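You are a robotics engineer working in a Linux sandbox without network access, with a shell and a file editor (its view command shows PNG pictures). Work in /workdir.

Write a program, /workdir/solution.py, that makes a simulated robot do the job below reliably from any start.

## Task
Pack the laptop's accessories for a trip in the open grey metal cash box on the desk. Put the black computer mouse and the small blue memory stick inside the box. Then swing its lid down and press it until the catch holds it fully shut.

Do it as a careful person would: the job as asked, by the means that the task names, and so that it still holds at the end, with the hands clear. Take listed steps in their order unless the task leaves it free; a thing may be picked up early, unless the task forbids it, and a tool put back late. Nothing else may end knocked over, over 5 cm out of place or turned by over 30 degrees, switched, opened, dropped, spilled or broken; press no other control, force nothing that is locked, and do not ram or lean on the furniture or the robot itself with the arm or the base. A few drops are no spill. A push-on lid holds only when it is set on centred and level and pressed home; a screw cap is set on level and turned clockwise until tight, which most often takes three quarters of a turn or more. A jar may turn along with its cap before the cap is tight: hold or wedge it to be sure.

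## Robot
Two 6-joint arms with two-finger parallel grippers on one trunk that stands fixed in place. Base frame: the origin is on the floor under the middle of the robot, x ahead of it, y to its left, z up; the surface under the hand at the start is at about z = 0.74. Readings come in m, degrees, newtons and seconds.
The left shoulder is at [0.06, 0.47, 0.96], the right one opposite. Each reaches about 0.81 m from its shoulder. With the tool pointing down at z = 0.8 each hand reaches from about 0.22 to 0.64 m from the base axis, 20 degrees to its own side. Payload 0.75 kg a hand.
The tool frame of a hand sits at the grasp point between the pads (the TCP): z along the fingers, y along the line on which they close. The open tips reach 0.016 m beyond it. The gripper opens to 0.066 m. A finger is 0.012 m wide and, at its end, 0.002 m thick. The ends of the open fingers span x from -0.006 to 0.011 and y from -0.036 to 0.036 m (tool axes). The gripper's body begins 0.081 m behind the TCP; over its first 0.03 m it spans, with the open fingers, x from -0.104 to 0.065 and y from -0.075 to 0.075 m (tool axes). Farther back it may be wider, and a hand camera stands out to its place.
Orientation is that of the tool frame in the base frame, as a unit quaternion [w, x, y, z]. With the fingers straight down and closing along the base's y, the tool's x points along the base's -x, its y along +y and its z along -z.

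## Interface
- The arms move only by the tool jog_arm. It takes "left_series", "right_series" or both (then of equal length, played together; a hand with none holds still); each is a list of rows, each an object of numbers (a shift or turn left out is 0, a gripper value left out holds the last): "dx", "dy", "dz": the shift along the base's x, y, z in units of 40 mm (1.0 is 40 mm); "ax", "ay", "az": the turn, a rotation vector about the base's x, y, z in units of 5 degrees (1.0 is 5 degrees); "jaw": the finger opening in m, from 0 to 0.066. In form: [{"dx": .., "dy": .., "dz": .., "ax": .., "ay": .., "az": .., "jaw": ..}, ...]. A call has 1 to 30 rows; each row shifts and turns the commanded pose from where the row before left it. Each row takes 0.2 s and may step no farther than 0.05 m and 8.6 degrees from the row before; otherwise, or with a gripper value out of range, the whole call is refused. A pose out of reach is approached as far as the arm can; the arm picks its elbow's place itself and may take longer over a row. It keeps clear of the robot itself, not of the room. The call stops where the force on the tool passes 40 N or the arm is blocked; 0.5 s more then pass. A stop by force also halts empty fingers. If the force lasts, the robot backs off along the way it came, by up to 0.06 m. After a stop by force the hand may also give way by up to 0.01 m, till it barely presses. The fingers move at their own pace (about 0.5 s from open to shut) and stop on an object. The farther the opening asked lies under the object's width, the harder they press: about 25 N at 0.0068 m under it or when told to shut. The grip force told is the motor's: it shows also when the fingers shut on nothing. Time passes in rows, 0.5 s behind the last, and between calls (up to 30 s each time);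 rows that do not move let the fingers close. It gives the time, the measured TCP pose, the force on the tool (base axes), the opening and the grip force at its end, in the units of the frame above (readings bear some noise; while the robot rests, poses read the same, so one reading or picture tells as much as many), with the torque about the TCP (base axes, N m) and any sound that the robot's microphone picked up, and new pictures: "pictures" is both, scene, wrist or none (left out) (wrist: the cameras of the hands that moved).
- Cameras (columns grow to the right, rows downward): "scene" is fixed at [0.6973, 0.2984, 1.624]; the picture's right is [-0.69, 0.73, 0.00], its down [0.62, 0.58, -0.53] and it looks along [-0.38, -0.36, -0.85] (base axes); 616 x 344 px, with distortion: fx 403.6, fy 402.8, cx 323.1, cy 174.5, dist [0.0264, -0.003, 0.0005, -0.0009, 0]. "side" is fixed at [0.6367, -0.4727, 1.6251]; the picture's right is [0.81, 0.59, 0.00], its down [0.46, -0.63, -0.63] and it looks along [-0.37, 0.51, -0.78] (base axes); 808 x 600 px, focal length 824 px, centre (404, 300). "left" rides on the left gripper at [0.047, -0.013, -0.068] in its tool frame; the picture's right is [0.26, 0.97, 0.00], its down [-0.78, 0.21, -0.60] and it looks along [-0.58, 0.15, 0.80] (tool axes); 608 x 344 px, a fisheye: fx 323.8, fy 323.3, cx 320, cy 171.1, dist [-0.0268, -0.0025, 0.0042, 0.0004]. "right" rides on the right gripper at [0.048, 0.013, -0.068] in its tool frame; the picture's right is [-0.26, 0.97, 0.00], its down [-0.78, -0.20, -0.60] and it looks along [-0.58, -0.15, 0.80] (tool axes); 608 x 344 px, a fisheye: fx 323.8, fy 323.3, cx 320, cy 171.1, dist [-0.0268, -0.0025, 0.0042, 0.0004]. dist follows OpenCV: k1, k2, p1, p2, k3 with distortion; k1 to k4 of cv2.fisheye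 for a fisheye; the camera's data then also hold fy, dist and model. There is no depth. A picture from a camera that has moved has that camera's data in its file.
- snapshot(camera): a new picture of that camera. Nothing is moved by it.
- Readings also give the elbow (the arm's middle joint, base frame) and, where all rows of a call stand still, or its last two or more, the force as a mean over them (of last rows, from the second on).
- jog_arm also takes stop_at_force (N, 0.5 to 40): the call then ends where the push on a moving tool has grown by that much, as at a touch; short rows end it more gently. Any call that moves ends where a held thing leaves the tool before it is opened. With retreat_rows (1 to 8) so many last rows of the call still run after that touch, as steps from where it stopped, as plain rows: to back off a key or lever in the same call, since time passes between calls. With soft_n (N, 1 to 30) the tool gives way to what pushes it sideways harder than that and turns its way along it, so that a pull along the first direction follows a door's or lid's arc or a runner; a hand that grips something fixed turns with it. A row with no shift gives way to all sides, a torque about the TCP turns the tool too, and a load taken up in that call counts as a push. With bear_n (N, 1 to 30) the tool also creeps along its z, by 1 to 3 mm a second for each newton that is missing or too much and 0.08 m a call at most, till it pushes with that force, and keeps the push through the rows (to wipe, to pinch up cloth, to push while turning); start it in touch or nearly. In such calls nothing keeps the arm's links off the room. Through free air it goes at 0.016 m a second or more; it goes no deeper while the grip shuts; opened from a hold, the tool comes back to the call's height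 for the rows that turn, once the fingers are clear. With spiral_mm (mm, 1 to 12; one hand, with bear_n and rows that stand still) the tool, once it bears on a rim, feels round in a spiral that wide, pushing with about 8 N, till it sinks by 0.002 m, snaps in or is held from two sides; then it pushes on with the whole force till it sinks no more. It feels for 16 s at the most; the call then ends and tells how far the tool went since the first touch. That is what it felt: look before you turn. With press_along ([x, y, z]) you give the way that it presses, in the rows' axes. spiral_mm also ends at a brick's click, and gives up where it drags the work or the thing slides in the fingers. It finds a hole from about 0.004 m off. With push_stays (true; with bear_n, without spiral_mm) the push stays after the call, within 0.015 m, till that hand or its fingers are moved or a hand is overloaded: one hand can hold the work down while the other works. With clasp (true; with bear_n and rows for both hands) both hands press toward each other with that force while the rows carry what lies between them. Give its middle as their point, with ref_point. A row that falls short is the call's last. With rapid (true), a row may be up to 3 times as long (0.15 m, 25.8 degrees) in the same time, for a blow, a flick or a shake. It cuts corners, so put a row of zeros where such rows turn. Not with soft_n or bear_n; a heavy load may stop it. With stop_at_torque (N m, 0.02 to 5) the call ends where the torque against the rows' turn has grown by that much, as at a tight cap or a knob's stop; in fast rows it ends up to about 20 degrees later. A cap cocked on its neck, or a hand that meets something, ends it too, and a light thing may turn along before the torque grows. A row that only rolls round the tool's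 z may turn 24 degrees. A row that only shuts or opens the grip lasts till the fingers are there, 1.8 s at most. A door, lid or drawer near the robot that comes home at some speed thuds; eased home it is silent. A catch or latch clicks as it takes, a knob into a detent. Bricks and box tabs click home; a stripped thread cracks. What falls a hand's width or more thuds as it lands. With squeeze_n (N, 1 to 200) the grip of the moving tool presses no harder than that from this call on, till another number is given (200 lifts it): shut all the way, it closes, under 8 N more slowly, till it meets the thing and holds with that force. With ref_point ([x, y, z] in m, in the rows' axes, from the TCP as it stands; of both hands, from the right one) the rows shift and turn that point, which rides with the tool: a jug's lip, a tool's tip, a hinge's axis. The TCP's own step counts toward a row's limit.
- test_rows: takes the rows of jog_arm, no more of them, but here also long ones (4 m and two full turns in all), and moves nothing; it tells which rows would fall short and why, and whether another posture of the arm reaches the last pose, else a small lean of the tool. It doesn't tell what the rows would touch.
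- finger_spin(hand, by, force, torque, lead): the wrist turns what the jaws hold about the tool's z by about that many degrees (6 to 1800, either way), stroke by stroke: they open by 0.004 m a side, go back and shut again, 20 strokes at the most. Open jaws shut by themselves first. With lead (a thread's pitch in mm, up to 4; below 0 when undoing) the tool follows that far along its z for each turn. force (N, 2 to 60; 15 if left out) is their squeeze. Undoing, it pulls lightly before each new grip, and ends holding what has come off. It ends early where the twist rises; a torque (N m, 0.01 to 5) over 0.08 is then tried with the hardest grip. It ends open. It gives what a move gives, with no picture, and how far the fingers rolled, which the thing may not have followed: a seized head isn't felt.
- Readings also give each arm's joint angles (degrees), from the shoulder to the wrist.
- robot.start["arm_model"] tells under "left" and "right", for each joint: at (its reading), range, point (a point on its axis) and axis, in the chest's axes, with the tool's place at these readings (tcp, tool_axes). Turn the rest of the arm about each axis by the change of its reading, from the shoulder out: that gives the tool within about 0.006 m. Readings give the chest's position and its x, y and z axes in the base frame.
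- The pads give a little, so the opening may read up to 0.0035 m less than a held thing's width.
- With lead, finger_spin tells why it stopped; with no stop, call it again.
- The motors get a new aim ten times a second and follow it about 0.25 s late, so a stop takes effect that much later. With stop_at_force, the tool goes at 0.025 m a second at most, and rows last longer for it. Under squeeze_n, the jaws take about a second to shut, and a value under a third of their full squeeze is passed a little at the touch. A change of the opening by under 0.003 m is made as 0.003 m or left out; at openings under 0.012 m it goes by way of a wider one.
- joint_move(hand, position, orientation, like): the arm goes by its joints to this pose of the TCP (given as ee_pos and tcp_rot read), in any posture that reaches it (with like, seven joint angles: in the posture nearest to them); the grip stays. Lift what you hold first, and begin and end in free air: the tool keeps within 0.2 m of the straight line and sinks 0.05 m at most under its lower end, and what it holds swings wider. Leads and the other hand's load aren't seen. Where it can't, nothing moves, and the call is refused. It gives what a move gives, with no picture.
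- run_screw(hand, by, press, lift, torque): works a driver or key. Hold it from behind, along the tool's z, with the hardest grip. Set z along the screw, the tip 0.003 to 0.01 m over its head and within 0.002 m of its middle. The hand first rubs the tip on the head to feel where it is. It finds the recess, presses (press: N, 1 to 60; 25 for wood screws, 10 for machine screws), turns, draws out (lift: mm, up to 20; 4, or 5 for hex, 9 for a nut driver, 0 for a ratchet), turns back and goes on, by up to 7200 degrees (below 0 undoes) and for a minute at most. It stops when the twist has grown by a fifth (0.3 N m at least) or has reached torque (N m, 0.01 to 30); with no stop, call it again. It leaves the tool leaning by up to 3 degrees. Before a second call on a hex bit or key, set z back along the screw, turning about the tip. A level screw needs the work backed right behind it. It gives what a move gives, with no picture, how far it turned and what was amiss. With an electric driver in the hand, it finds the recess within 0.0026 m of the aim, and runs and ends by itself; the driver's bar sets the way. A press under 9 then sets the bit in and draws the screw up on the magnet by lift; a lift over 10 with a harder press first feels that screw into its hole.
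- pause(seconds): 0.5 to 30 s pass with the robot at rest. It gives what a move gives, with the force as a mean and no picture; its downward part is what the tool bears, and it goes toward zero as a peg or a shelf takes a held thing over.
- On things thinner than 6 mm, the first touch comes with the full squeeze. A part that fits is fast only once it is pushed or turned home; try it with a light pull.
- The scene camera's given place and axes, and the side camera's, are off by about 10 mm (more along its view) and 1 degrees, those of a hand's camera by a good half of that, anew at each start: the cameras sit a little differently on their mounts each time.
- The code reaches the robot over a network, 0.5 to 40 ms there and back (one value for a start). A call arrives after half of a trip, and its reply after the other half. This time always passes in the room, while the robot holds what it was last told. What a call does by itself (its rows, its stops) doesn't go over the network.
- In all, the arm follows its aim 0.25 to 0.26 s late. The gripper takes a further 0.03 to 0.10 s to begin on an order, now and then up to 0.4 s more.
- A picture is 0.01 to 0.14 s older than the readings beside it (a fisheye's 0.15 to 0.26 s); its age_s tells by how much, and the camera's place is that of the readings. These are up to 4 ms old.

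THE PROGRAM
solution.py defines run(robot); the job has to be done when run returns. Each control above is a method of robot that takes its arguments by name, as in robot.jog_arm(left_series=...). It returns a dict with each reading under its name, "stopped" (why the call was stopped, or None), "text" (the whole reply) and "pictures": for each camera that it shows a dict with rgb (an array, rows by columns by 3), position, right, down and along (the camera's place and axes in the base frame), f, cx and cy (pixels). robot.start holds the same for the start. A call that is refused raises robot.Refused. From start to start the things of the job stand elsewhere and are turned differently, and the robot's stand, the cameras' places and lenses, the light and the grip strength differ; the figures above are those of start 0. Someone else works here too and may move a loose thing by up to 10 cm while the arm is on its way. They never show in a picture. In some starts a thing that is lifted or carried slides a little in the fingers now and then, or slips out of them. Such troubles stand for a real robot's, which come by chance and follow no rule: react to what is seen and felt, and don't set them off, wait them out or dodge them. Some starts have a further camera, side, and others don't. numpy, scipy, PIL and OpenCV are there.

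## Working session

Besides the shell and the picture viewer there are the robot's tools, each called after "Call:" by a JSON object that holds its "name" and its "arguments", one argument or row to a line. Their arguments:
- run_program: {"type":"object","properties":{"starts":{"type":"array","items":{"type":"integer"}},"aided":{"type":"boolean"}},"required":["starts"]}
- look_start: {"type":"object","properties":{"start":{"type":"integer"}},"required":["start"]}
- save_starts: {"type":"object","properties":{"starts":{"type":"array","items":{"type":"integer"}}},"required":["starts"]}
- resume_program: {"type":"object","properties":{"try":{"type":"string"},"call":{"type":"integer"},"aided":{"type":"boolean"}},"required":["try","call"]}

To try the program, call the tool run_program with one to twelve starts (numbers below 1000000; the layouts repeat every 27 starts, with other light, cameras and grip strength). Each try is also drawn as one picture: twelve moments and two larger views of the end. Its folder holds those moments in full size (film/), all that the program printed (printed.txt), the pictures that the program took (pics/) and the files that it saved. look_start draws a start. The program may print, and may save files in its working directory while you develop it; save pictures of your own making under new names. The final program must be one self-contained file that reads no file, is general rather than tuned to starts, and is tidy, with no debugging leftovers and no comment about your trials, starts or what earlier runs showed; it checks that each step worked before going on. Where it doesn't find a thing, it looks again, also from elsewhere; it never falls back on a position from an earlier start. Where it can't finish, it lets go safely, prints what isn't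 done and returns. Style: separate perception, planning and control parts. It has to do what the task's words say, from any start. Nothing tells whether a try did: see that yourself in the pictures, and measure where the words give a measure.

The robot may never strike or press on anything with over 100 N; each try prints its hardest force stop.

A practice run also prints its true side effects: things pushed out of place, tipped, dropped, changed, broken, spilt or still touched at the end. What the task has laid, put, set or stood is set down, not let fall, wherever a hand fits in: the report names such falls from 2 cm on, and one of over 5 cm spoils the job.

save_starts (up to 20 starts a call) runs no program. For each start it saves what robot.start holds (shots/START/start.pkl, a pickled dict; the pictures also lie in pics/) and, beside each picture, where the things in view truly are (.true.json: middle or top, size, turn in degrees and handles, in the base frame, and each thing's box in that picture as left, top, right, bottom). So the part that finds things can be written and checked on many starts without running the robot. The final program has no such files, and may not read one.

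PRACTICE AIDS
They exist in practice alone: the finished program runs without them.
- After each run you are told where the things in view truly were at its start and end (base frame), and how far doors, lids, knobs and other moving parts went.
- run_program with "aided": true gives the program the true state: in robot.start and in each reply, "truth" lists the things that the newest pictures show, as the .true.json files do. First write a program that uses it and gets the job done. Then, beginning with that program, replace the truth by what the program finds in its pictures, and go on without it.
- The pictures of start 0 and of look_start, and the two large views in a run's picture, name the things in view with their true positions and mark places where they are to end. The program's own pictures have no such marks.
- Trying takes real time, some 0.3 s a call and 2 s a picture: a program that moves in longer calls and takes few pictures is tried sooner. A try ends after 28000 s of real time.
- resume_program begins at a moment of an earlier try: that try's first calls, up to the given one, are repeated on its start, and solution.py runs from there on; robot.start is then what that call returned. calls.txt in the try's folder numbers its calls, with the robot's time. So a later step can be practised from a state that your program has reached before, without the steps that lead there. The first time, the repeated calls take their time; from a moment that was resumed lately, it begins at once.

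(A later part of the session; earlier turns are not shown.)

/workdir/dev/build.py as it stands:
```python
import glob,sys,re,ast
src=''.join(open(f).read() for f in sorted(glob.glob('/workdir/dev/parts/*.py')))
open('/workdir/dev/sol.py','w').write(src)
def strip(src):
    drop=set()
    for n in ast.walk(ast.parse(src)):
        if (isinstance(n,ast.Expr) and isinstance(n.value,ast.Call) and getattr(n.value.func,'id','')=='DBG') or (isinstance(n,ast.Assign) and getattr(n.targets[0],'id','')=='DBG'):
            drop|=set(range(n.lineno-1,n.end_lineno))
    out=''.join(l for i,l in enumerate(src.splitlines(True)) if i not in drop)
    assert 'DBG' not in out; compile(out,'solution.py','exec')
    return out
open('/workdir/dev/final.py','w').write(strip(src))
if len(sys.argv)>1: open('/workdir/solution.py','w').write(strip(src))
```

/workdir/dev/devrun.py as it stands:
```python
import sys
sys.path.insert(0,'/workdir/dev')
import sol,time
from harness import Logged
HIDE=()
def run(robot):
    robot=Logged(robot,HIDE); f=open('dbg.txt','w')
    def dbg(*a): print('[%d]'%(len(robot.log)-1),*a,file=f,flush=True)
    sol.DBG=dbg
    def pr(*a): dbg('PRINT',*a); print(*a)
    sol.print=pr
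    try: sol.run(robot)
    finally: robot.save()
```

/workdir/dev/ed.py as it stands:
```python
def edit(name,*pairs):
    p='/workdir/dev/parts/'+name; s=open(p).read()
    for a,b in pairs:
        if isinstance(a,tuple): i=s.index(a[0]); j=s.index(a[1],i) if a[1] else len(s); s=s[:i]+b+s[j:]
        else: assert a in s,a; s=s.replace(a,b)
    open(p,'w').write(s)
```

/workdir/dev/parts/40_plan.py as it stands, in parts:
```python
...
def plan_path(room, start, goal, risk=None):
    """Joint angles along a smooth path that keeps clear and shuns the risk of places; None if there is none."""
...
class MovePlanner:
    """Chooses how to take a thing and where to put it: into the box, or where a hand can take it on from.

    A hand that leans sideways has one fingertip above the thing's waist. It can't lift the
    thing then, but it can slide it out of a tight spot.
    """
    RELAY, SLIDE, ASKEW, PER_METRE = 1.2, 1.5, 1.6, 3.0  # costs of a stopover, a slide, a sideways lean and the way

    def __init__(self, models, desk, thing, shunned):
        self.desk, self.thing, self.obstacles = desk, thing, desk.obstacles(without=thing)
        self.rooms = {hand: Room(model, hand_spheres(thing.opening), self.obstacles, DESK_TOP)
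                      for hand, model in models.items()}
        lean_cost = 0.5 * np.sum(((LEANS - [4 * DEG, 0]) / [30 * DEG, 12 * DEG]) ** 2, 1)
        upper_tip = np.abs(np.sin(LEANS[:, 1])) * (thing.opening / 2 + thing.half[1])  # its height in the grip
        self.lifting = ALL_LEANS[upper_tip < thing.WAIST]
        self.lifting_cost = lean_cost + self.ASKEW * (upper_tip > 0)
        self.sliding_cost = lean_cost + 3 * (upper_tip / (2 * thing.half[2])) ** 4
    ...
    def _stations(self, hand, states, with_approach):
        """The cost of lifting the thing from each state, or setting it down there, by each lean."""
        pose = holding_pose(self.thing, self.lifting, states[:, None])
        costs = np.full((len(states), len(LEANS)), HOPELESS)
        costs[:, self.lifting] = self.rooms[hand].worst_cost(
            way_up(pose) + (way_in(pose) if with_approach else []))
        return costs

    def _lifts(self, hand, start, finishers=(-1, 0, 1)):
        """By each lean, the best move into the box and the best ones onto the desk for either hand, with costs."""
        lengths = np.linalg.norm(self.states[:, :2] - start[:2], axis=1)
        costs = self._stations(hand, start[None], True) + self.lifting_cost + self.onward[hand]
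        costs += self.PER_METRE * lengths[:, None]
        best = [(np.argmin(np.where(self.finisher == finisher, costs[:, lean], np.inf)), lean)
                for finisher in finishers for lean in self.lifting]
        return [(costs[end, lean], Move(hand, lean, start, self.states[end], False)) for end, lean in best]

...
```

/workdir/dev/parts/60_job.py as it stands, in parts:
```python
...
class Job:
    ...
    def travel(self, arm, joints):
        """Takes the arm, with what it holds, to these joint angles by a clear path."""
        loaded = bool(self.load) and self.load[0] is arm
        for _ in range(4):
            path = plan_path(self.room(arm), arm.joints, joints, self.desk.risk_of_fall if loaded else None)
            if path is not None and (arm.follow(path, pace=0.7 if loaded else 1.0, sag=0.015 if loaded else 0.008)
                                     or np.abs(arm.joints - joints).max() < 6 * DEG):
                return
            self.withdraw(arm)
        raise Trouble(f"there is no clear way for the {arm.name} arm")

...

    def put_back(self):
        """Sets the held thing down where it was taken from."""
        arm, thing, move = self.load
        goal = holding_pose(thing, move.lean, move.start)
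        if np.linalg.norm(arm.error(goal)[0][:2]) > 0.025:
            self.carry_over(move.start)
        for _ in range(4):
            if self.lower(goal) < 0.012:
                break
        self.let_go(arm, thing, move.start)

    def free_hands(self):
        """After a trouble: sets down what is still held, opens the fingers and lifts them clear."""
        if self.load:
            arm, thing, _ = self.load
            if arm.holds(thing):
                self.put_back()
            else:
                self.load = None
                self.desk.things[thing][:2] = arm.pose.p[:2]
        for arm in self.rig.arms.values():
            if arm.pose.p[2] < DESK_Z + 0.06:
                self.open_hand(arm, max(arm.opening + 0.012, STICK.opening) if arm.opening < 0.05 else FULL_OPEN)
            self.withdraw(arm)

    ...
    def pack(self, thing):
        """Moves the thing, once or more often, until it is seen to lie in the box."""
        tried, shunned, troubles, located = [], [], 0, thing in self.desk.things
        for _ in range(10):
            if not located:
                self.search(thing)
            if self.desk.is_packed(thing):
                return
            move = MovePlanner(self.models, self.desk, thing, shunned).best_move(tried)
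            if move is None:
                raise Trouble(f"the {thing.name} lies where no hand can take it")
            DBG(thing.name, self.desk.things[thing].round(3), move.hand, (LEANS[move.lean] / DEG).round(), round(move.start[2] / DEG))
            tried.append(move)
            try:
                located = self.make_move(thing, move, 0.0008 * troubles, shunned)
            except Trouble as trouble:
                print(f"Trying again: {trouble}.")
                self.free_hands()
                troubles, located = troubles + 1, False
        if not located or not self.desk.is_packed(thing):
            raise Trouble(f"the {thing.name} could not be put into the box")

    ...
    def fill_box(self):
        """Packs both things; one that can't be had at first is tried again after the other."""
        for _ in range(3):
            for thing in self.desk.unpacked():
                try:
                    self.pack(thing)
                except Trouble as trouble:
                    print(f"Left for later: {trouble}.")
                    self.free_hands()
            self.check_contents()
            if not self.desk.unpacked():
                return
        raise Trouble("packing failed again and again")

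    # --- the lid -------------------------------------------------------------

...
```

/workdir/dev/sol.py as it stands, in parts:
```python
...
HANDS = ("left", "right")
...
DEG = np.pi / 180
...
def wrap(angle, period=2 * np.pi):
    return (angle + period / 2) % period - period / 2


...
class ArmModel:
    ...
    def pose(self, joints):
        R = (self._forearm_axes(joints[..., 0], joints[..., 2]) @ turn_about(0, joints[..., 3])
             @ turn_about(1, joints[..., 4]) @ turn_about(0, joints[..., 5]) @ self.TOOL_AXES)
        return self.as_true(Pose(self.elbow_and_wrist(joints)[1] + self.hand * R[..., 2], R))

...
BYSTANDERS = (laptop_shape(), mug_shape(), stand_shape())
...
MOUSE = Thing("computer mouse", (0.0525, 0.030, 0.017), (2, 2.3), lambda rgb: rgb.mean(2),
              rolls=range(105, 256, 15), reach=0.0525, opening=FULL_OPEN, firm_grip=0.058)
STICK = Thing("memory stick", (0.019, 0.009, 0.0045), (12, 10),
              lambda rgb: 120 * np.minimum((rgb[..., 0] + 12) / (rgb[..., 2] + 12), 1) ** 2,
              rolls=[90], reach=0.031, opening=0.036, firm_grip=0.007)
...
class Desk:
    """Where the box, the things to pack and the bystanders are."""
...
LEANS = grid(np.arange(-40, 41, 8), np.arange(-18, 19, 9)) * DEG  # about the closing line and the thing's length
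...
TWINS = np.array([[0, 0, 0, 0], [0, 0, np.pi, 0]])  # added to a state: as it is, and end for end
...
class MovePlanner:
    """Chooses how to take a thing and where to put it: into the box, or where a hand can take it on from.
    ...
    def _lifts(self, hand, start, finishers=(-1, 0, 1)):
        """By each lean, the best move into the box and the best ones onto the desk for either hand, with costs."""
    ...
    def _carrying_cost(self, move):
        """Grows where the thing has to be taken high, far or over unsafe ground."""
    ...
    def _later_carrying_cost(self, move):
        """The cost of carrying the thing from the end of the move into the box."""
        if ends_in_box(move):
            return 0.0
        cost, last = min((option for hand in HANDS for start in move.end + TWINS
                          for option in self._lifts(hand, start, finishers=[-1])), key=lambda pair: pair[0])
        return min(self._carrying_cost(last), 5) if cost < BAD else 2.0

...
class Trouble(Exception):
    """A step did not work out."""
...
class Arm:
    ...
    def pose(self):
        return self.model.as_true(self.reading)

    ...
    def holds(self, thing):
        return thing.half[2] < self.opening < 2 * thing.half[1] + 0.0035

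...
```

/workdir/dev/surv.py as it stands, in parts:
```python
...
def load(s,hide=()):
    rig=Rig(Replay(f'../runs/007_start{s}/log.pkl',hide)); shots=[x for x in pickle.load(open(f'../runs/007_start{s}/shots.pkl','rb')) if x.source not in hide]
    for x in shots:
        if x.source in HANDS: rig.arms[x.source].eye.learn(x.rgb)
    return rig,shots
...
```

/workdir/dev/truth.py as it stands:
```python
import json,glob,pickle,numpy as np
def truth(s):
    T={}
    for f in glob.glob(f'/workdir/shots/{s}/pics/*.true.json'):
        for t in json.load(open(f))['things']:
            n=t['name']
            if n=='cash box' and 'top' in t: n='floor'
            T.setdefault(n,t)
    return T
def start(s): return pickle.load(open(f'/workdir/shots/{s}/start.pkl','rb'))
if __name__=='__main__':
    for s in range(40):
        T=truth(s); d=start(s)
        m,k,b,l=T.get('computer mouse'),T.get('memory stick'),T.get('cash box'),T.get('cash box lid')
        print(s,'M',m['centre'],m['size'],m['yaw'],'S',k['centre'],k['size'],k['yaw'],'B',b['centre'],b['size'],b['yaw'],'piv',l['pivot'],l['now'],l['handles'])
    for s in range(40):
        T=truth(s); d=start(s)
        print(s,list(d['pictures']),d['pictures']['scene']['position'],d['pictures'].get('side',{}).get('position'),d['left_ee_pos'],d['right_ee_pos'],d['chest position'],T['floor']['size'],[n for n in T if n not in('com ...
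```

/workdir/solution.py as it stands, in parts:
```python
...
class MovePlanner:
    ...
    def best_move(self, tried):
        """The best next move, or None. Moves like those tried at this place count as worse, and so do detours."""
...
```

```bash
cd /workdir/dev; cat > t13.py <<'E'
from t7 import *
import sol
d=Desk(); d.box=np.array([0.418,-0.104,1.341]); d.explored=True
for sh,sp in zip(BYSTANDERS,([0.436,0.362,4.7],[0.685,0.143,0.009],[0.652,-0.025,4.711])): d.bystanders[sh]=np.array(sp)
d.stood_on=[np.array(p) for p in([.535,.14],[.268,.211],[.584,.084])]
d.things[MOUSE]=np.array([0.442,-0.063,1.865,0.004]); 
for st in ([0.268,0.211,0.912,0],[0.441,0.082,4.528,0],[0.442,0.083,1.389,0]):
    d.things[STICK]=np.array(st)
    P=MovePlanner(M,d,STICK,[])
    mv=[(c,m) for h in HANDS for s in d.things[STICK]+TWINS for c,m in P._lifts(h,s)]
    print(st)
    for c,m in sorted(mv,key=lambda p:p[0])[:20]:
        print('  %.1f carry %.1f later %.1f'%(c,P._carrying_cost(m),P._later_carrying_cost(m)),m.hand,(LEANS[m.lean]/DEG).round(),round(m.start[2]/DEG),m.end.round(3))
E
python t13.py
```

```text
[0.268, 0.211, 0.912, 0]
  8.3 carry 0.4 later 1.0 left [0. 0.] 232 [0.445 0.08  4.538 0.   ]
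  8.4 carry 0.1 later 2.5 left [-8.  0.] 232 [0.32 0.13 3.84 0.  ]
  8.4 carry 0.2 later 2.5 left [8. 0.] 52 [0.32  0.13  0.698 0.   ]
  8.5 carry 0.4 later 1.0 left [0. 0.] 52 [0.445 0.08  4.538 0.   ]
  8.6 carry 0.2 later 2.5 left [-16.   0.] 232 [0.32 0.13 3.84 0.  ]
  8.7 carry 0.2 later 2.5 left [-8.  0.] 52 [0.32 0.13 3.84 0.  ]
  8.8 carry 0.2 later 2.5 left [16.  0.] 52 [0.32  0.13  0.698 0.   ]
  9.1 carry 0.2 later 2.5 left [-24.   0.] 232 [0.32 0.13 3.84 0.  ]
  9.6 carry 0.2 later 2.5 left [24.  0.] 52 [0.32  0.13  0.698 0.   ]
  10.1 carry 0.2 later 2.5 left [8. 9.] 232 [0.32  0.13  0.698 0.   ]
  10.2 carry 0.3 later 1.0 left [-32.   0.] 232 [0.445 0.08  4.538 0.   ]
  10.3 carry 0.1 later 2.5 left [0. 9.] 232 [0.32  0.13  0.698 0.   ]
  10.3 carry 0.1 later 2.5 left [-8. -9.] 52 [0.32 0.13 3.84 0.  ]
  10.3 carry 0.2 later 2.5 left [-16.  -9.] 52 [0.32 0.13 3.84 0.  ]
  10.4 carry 0.2 later 2.5 left [-16.  -9.] 232 [0.32 0.13 3.84 0.  ]
  10.4 carry 0.3 later 1.0 left [16.  9.] 52 [0.445 0.08  1.396 0.   ]
  10.6 carry 0.3 later 1.0 left [24.  9.] 52 [0.445 0.08  1.396 0.   ]
  10.7 carry 0.1 later 2.5 left [ 0. -9.] 52 [0.32 0.13 3.84 0.  ]
  10.7 carry 0.2 later 2.5 left [-24.  -9.] 232 [0.32 0.13 3.84 0.  ]
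  10.8 carry 0.2 later 2.5 left [8. 9.] 52 [0.32  0.13  0.698 0.   ]
[0.441, 0.082, 4.528, 0]
  7.4 carry 0.0 later 1.0 left [16.  0.] 439 [0.445 0.08  1.396 0.   ]
  7.4 carry 0.0 later 1.0 left [8. 0.] 439 [0.445 0.08  1.396 0.   ]
  7.4 carry 0.0 later 1.0 left [-8.  0.] 259 [0.445 0.08  4.538 0.   ]
  7.5 carry 0.0 later 1.0 left [0. 0.] 259 [0.445 0.08  4.538 0.   ]
  7.5 carry 0.0 later 1.0 left [-16.   0.] 259 [0.445 0.08  4.538 0.   ]
  7.5 carry 0.0 later 1.0 left [24.  0.] 439 [0.445 0.08  1.396 0.   ]
  7.6 carry 0.0 later 1.0 left [0. 0.] 439 [0.445 0.08  4.538 0.   ]
  7.7 carry 0.0 later 1.0 left [-24.   0.] 259 [0.445 0.08  4.538 0.   ]
  8.0 carry 0.1 later 1.0 left [8. 0.] 259 [0.445 0.08  1.396 0.   ]
  8.3 carry 0.0 later 1.0 left [-32.   0.] 259 [0.445 0.08  4.538 0.   ]
  8.5 carry 1.0 later 0.0 right [24.  0.] 259 [ 3.830e-01 -1.570e-01  7.101e+00  4.000e-03]
  8.6 carry 0.0 later 1.0 left [-8.  0.] 439 [0.445 0.08  4.538 0.   ]
  8.8 carry 0.0 later 1.0 left [32.  0.] 439 [0.445 0.08  1.396 0.   ]
  9.2 carry 0.0 later 1.0 left [16.  9.] 439 [0.445 0.08  1.396 0.   ]
  9.3 carry 0.0 later 1.0 left [8. 9.] 439 [0.445 0.08  1.396 0.   ]
  9.3 carry 0.0 later 1.0 left [-8. -9.] 259 [0.445 0.08  4.538 0.   ]
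  9.3 carry 0.0 later 1.0 left [16. -9.] 439 [0.445 0.08  1.396 0.   ]
  9.4 carry 0.0 later 1.0 left [-16.  -9.] 259 [0.445 0.08  4.538 0.   ]
  9.4 carry 0.0 later 1.0 left [24.  9.] 439 [0.445 0.08  1.396 0.   ]
  9.5 carry 0.0 later 1.0 left [24. -9.] 439 [0.445 0.08  1.396 0.   ]
[0.442, 0.083, 1.389, 0]
  7.4 carry 0.0 later 1.0 left [16.  0.] 80 [0.445 0.08  1.396 0.   ]
  7.4 carry 0.0 later 1.0 left [8. 0.] 80 [0.445 0.08  1.396 0.   ]
  7.4 carry 0.0 later 1.0 left [-8.  0.] 260 [0.445 0.08  4.538 0.   ]
  7.5 carry 0.0 later 1.0 left [0. 0.] 260 [0.445 0.08  4.538 0.   ]
  7.5 carry 0.0 later 1.0 left [-16.   0.] 260 [0.445 0.08  4.538 0.   ]
  7.5 carry 0.0 later 1.0 left [24.  0.] 80 [0.445 0.08  1.396 0.   ]
  7.6 carry 0.0 later 1.0 left [0. 0.] 80 [0.445 0.08  4.538 0.   ]
  7.7 carry 0.0 later 1.0 left [-24.   0.] 260 [0.445 0.08  4.538 0.   ]
  7.9 carry 0.1 later 1.0 left [8. 0.] 260 [0.445 0.08  1.396 0.   ]
  8.3 carry 0.0 later 1.0 left [-32.   0.] 260 [0.445 0.08  4.538 0.   ]
  8.6 carry 0.0 later 1.0 left [-8.  0.] 80 [0.445 0.08  4.538 0.   ]
  8.8 carry 0.0 later 1.0 left [32.  0.] 80 [0.445 0.08  1.396 0.   ]
  9.2 carry 0.0 later 1.0 left [16.  9.] 80 [0.445 0.08  1.396 0.   ]
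  9.3 carry 0.0 later 1.0 left [8. 9.] 80 [0.445 0.08  1.396 0.   ]
  9.3 carry 0.0 later 1.0 left [-8. -9.] 260 [0.445 0.08  4.538 0.   ]
  9.3 carry 1.0 later 0.0 right [32.  0.] 260 [ 3.980e-01 -1.460e-01  6.053e+00  4.000e-03]
  9.3 carry 0.0 later 1.0 left [16. -9.] 80 [0.445 0.08  1.396 0.   ]
  9.4 carry 0.0 later 1.0 left [-16.  -9.] 260 [0.445 0.08  4.538 0.   ]
  9.4 carry 0.0 later 1.0 left [24.  9.] 80 [0.445 0.08  1.396 0.   ]
  9.5 carry 0.0 later 1.0 left [24. -9.] 80 [0.445 0.08  1.396 0.   ]
```

```bash
cd /workdir/dev; sed -n '/^class ArmModel/,/^def hand_spheres/p' parts/10_geom.py | head -120; grep -n "def wrap" -A4 parts/10_geom.py; grep -c "ENDED EARLY" ../runs/02[2-9]_*/dbg.txt | grep -v ":0"
```

```text
class ArmModel:
    """Closed-form kinematics of one arm, elbow up and wrist bent downward.

    Joints: azimuth, rise of the upper arm, rise of the forearm, forearm roll,
    wrist bend and tool roll. The hand is truly turned by tilt, a rotation vector
    in the arm's plane of work, from where its motors read it.
    """
    TOOL_AXES = np.array([[0.0, 0.0, 1.0], [0.0, 1.0, 0.0], [-1.0, 0.0, 0.0]])

    def __init__(self, model, chest):
        points = np.array(model["point"]) + chest
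        shoulder, elbow, wrist = points[1], points[3], points[5]
        self.shoulder = shoulder
        self.upper = np.linalg.norm(elbow - shoulder)
        self.fore = np.linalg.norm(wrist - elbow)
        self.hand = np.linalg.norm(np.array(model["tcp"]) + chest - wrist)
        rise = np.arcsin((elbow - shoulder)[2] / self.upper)
        self.lowest_rise = rise - (model["range"][1][1] - model["at"][1]) * DEG
        self.most_bend = model["range"][5][1] * DEG
        self.most_roll = model["range"][6][1] * DEG
        self.tilt = np.zeros(3)

    def heading(self, position):
        offset = position - self.shoulder
        return turn_about(2, np.arctan2(offset[..., 1], offset[..., 0]))

    def _tilted(self, pose, tilt):
        heading = self.heading(pose.p)
        return Pose(pose.p, heading @ turn(tilt) @ np.swapaxes(heading, -1, -2) @ pose.R)

    def as_true(self, reading):
        return self._tilted(reading, self.tilt)

    def as_read(self, pose):
        return self._tilted(pose, -self.tilt)

    def _forearm_axes(self, azimuth, rise):
        return turn_about(2, azimuth) @ turn_about(1, -rise)

    def joints(self, pose):
        """The joint angles for a pose; beyond the reach, those of the arm stretched toward it."""
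        pose = self.as_read(pose)
        offset = pose.p - self.hand * pose.R[..., 2] - self.shoulder
        span = np.clip(np.linalg.norm(offset, axis=-1), 0.05, None)
        azimuth = np.arctan2(offset[..., 1], offset[..., 0])
        rise = np.arcsin(np.clip(offset[..., 2] / span, -1, 1))
        a, b = self.upper, self.fore
        upper = rise + np.arccos(np.clip((a * a + span * span - b * b) / (2 * a * span), -1, 1))
        fore = rise - np.arccos(np.clip((b * b + span * span - a * a) / (2 * b * span), -1, 1))
        m = np.swapaxes(self._forearm_axes(azimuth, fore), -1, -2) @ pose.R @ self.TOOL_AXES.T
        return np.stack([azimuth, upper, fore, np.arctan2(m[..., 1, 0], -m[..., 2, 0]),
                         np.arccos(np.clip(m[..., 0, 0], -1, 1)),
                         np.arctan2(m[..., 0, 1], m[..., 0, 2])], -1)

    def elbow_and_wrist(self, joints):
        elbow = self.shoulder + self.upper * self._forearm_axes(joints[..., 0], joints[..., 1])[..., 0]
        return elbow, elbow + self.fore * self._forearm_axes(joints[..., 0], joints[..., 2])[..., 0]

    def pose(self, joints):
        R = (self._forearm_axes(joints[..., 0], joints[..., 2]) @ turn_about(0, joints[..., 3])
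             @ turn_about(1, joints[..., 4]) @ turn_about(0, joints[..., 5]) @ self.TOOL_AXES)
        return self.as_true(Pose(self.elbow_and_wrist(joints)[1] + self.hand * R[..., 2], R))

    def slack(self, joints):
        """The angle that is left before the first joint limit or singular posture."""
        elbow_bend = joints[..., 1] - joints[..., 2]
        return np.min([joints[..., 1] - self.lowest_rise,
                       (elbow_bend - 18 * DEG) / 2,
                       150 * DEG - elbow_bend,
                       110 * DEG - np.abs(joints[..., 3]),
                       joints[..., 4] - 12 * DEG,
                       self.most_bend - joints[..., 4],
                       (self.most_roll - np.abs(joints[..., 5])) / 3], axis=0)
32:def wrap(angle, period=2 * np.pi):
33-    return (angle + period / 2) % period - period / 2
34-
35-
36-def grid(*axes):
../runs/022_start205/dbg.txt:1
../runs/023_start211/dbg.txt:3
../runs/026_start228/dbg.txt:1
../runs/026_start238/dbg.txt:3
../runs/029_start1006/dbg.txt:5
```

```bash
cd /workdir/dev; cat calls.py; cat harness.py | head -40
```

```text
import sys,pickle,numpy as np
log=pickle.load(open(sys.argv[1]+'/log.pkl','rb'))
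for i in range(int(sys.argv[2]),int(sys.argv[3])+1):
    n,k,r=log[i]
    if n!='jog_arm': print(i,k.get('camera')); continue
    h='left' if 'left_series' in k else 'right'
    rows=k[h+'_series']; d=np.sum([[x.get(c,0) for c in('dx','dy','dz')] for x in rows],0)*40
    print(i,h[0],len(rows),d.round(),(np.array(r[h+'_ee_pos'])*1e3).round(1),r[h+'_gripper_width'],r[h+'_grasp_force'],r[h+'_ft_force'],np.round(np.array(r[h+'_joint angles'])[[0,1,3,4,5,6]]).astype(int),rows[0].get('jaw',''),(r['stopped'] or '')[:60],r.get('heard') or '')
import pickle
class Logged:
    """Records all replies (dev only)."""
    def __init__(s,robot,hide=()):
        s._r=robot; s.Refused=robot.Refused; s.start=dict(robot.start)
        s.start['pictures']={k:v for k,v in robot.start['pictures'].items() if k not in hide}
        s.log=[('start',{},s.start)]
    def __getattr__(s,n):
        def call(**kw):
            r=getattr(s._r,n)(**kw); s.log.append((n,kw,r)); return r
        return call
    def save(s): pickle.dump(s.log,open('log.pkl','wb'))
class End(BaseException): pass
class Replay:
    class Refused(Exception): pass
    def __init__(s,path,hide=()):
        s.log=pickle.load(open(path,'rb')); s.start=dict(s.log[0][2]); s.i=0
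        s.start['pictures']={k:v for k,v in s.start['pictures'].items() if k not in hide}
    def __getattr__(s,n):
        def call(**kw):
            s.i+=1
            if s.i>=len(s.log): raise End()
            m,k,r=s.log[s.i]
            if m!=n or k.get('camera')!=kw.get('camera'): raise End(f'diverged at {s.i}')
            return r
        return call
```

```bash
cd /workdir/dev; cat > e40.py <<'E'
from ed import edit
edit('40_plan.py',
('''        lengths = np.linalg.norm(self.states[:, :2] - start[:2], axis=1)
        costs = self._stations(hand, start[None], True) + self.lifting_cost + self.onward[hand]
        costs += self.PER_METRE * lengths[:, None]
''','''        lengths = np.linalg.norm(self.states[:, :2] - start[:2], axis=1)
        idle = (lengths < 0.02) & (np.abs(wrap(self.states[:, 2] - start[2], np.pi)) < 15 * DEG)
        costs = self._stations(hand, start[None], True) + self.lifting_cost + self.onward[hand]
        costs += (self.PER_METRE * lengths + self.IDLE * idle)[:, None]
'''),
('''PER_METRE = 1.2, 1.5, 1.6, 3.0  # costs of a stopover, a slide, a sideways lean and the way
''','''PER_METRE = 1.2, 1.5, 1.6, 3.0  # costs of a stopover, a slide, a sideways lean and the way
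    IDLE = 4.0  # the cost of a move that leaves the thing much as it lies
'''))
edit('60_job.py',
('''        for _ in range(4):
            path = plan_path(''','''        for _ in range(8):
            path = plan_path('''),
('''        if self.load:
            arm, thing, _ = self.load
            if arm.holds(thing):
                self.put_back()
            else:
                self.load = None
                self.desk.things[thing][:2] = arm.pose.p[:2]
''','''        for _ in range(3):
            if self.is_holding():
                try:
                    self.put_back()
                except Trouble as trouble:
                    print(f"Trying again: {trouble}.")
        if self.load:
            arm, thing, _ = self.load
            if self.is_holding():
                raise Trouble(f"the {thing.name} could not be set down")
            self.load = None
            self.desk.things[thing][:2] = arm.pose.p[:2]
'''),
('''    def put_back(self):
''','''    def is_holding(self):
        return bool(self.load) and self.load[0].holds(self.load[1])

    def put_back(self):
'''),
('''        for _ in range(10):
            if not located:''','''        for _ in range(14):
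            if not located:'''))
E
PYTHONPATH=. python e40.py && python build.py && python t13.py | cut -c1-100 | awk '/^\[/{n=0} {if(n++<4)print}'; time python t7.py | cut -c1-200
```

```text
[0.268, 0.211, 0.912, 0]
  8.3 carry 0.4 later 1.0 left [0. 0.] 232 [0.445 0.08  4.538 0.   ]
  8.4 carry 0.1 later 2.5 left [-8.  0.] 232 [0.32 0.13 3.84 0.  ]
  8.4 carry 0.2 later 2.5 left [8. 0.] 52 [0.32  0.13  0.698 0.   ]
[0.441, 0.082, 4.528, 0]
  7.9 carry 0.1 later 2.5 left [8. 0.] 439 [0.32  0.13  0.698 0.   ]
  8.0 carry 0.1 later 2.5 left [16.  0.] 439 [0.32  0.13  0.698 0.   ]
  8.1 carry 0.2 later 2.5 left [-8.  0.] 259 [0.32 0.13 3.84 0.  ]
[0.442, 0.083, 1.389, 0]
  7.9 carry 0.1 later 2.5 left [8. 0.] 80 [0.32  0.13  0.698 0.   ]
  8.0 carry 0.1 later 2.5 left [16.  0.] 80 [0.32  0.13  0.698 0.   ]
  8.1 carry 0.1 later 2.5 left [-8.  0.] 260 [0.32 0.13 3.84 0.  ]
0  | mouse l(-16,0) 1.7/0.3 h0.2 r(-32,0) 1.3/0.4 h2.0 | stick r(-8,0) 2.4/0.1 h2.2 | l 24 sl9 | r 0 sl36 8s
1  | mouse l(24,0) 0.1/0.5 h0.8 | stick l(16,0) 0.1/0.9 h0.5 | r 24 sl19 | l 12 sl12 4s
2  | mouse l(32,0) 0.9/1.0 h0.6 | stick l(8,0) 0.0/0.0 h0.1 r(-24,0) 0.7/1.2 h0.8 | r 24 sl17 | r 12 sl6 6s
3  | mouse l(16,0) 0.1/0.2 h0.7 | stick l(24,0) 0.3/0.9 h0.7 | r 24 sl17 | r 0 sl17 5s
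4  | mouse r(-24,0) 0.9/0.3 h0.8 | stick r(16,0) 0.2/0.1 h0.7 | r 36 sl20 | r 0 sl26 5s
5  | mouse l(0,0) 0.9/0.3 h0.0 l(16,0) 0.1/0.6 h1.6 | stick l(16,0) 0.2/0.0 h0.1 r(-16,0) 0.3/0.1 h1.1 | l 24 sl5 | r 0 sl36 13s
6  | mouse SLIDE l(24,9) [-58. -35.   3.] l(16,0) 0.1/0.7 h0.7 | stick r(-16,0) 0.7/0.1 h0.8 | r 24 sl10 | r 0 sl18 5s
7  | mouse l(-16,0) 0.2/0.0 h0.1 r(-16,0) 0.3/0.2 h0.7 | stick l(0,0) 0.0/0.0 h0.1 r(8,0) 0.1/0.1 h0.7 | r 24 sl20 | r 0 sl12 11s
8  | mouse l(24,0) 3.0/1.8 h0.7 | stick l(-8,0) 0.5/0.1 h0.2 r(-32,9) 1.6/0.3 h2.1 | r 24 sl19 | r 0 sl14 11s
9  | mouse l(16,0) 0.6/0.6 h0.7 | stick l(24,0) 0.0/1.5 h0.7 | r 24 sl10 | l 12 sl14 4s
10  | mouse SLIDE l(-16,18) [-31.   9. -33.] l(24,0) 1.7/1.8 h1.3 | stick r(16,9) 1.1/0.1 h1.2 | l 36 sl8 | r 0 sl33 6s
11  | mouse l(24,0) 0.1/0.3 h0.7 | stick SLIDE l(16,-9) [  57. -110.   23.] r(8,0) 0.3/0.1 h0.8 | r 24 sl9 | r 0 sl32 8s
12  | mouse l(0,0) 0.0/0.0 h0.0 r(16,0) 0.4/0.2 h0.7 | stick SLIDE l(8,9) [ 33. -30.  10.] r(8,0) 0.1/0.1 h0.8 | r 24 sl10 | r 0 sl16 8s
13  | mouse l(16,0) 0.1/0.3 h0.7 | stick l(8,0) 0.0/0.5 h0.6 | r 24 sl19 | l 0 sl12 3s
14  | mouse l(8,0) 0.1/0.1 h0.0 r(24,0) 0.2/0.1 h0.9 | stick l(8,0) 0.0/0.0 h0.1 r(8,0) 0.1/0.1 h0.8 | r 36 sl6 | r 0 sl17 7s
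15  | mouse l(8,0) 0.1/0.0 h0.1 r(-8,0) 0.2/0.1 h0.7 | stick l(16,0) 0.1/0.0 h0.1 r(-8,0) 0.0/0.1 h1.0 | r 24 sl9 | r 0 sl18 8s
16  | mouse l(-8,0) 0.0/0.4 h0.6 | stick l(8,0) 0.1/0.6 h0.5 | r 24 sl13 | r 0 sl21 4s
17  | mouse l(0,0) 0.0/0.1 h0.1 r(-16,0) 0.2/0.2 h0.7 | stick r(0,-9) 2.8/0.1 h1.2 | r 24 sl7 | r 12 sl14 5s
18  | mouse l(16,0) 0.0/0.4 h0.7 | stick l(24,0) 0.3/0.0 h0.1 r(-16,0) 0.3/0.1 h1.1 | r 24 sl9 | r 0 sl33 9s
19  | mouse l(24,0) 0.0/0.5 h0.7 | stick l(8,0) 0.0/0.0 h0.1 r(16,0) 0.1/0.2 h0.7 | r 24 sl18 | r 0 sl12 9s
20  | mouse l(-16,0) 0.3/0.6 h0.7 | stick r(8,0) 0.2/0.1 h0.6 | r 48 sl10 | r 0 sl24 3s
21  | mouse l(-8,0) 0.0/0.0 h0.0 r(-8,0) 0.1/0.1 h0.7 | stick r(0,-9) 0.2/0.1 h0.8 | r 24 sl26 | r 0 sl27 9s
22  | mouse SLIDE l(-8,-9) [-14. -21. -18.] l(-8,0) 1.2/2.2 h1.7 | stick l(24,0) 0.5/2.4 h0.2 r(32,0) 2.1/0.7 h0.7 | l 24 sl10 | r 0 sl33 8s
23  | mouse l(8,0) 0.3/0.1 h0.1 r(0,0) 0.0/0.1 h0.7 | stick l(-16,0) 0.3/0.0 h0.2 r(8,0) 0.0/0.2 h0.8 | r 24 sl23 | r 0 sl14 13s
24  | mouse l(8,0) 0.1/0.1 h0.1 r(-8,0) 0.1/0.1 h0.6 | stick l(16,0) 0.1/0.0 h0.1 r(0,0) 0.0/0.1 h1.1 | r 48 sl2 | r 0 sl35 13s
25  | mouse l(-16,0) 0.0/0.5 h0.7 | stick l(16,0) 0.5/0.0 h0.1 r(-32,0) 0.8/0.3 h1.1 | r 48 sl7 | r 0 sl24 8s
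26  | mouse l(-16,0) 0.1/0.4 h0.7 | stick l(8,0) 0.0/0.1 h0.6 | r 24 sl16 | l 0 sl15 4s
real	3m18.584s
user	6m22.080s
sys	0m4.846s
```

```bash
cd /workdir/dev; cat >> t13.py <<'E'
    m=P.best_move([]); print('BEST',m.hand,(LEANS[m.lean]/DEG).round(),m.end.round(3))
E
python t13.py | grep BEST; cp devrun.py ../solution.py
```

```text
BEST left [0. 0.] [0.445 0.08  4.538 0.   ]
BEST right [24.  0.] [ 3.830e-01 -1.570e-01  7.101e+00  4.000e-03]
BEST left [16.  0.] [0.47  0.055 1.396 0.   ]
```

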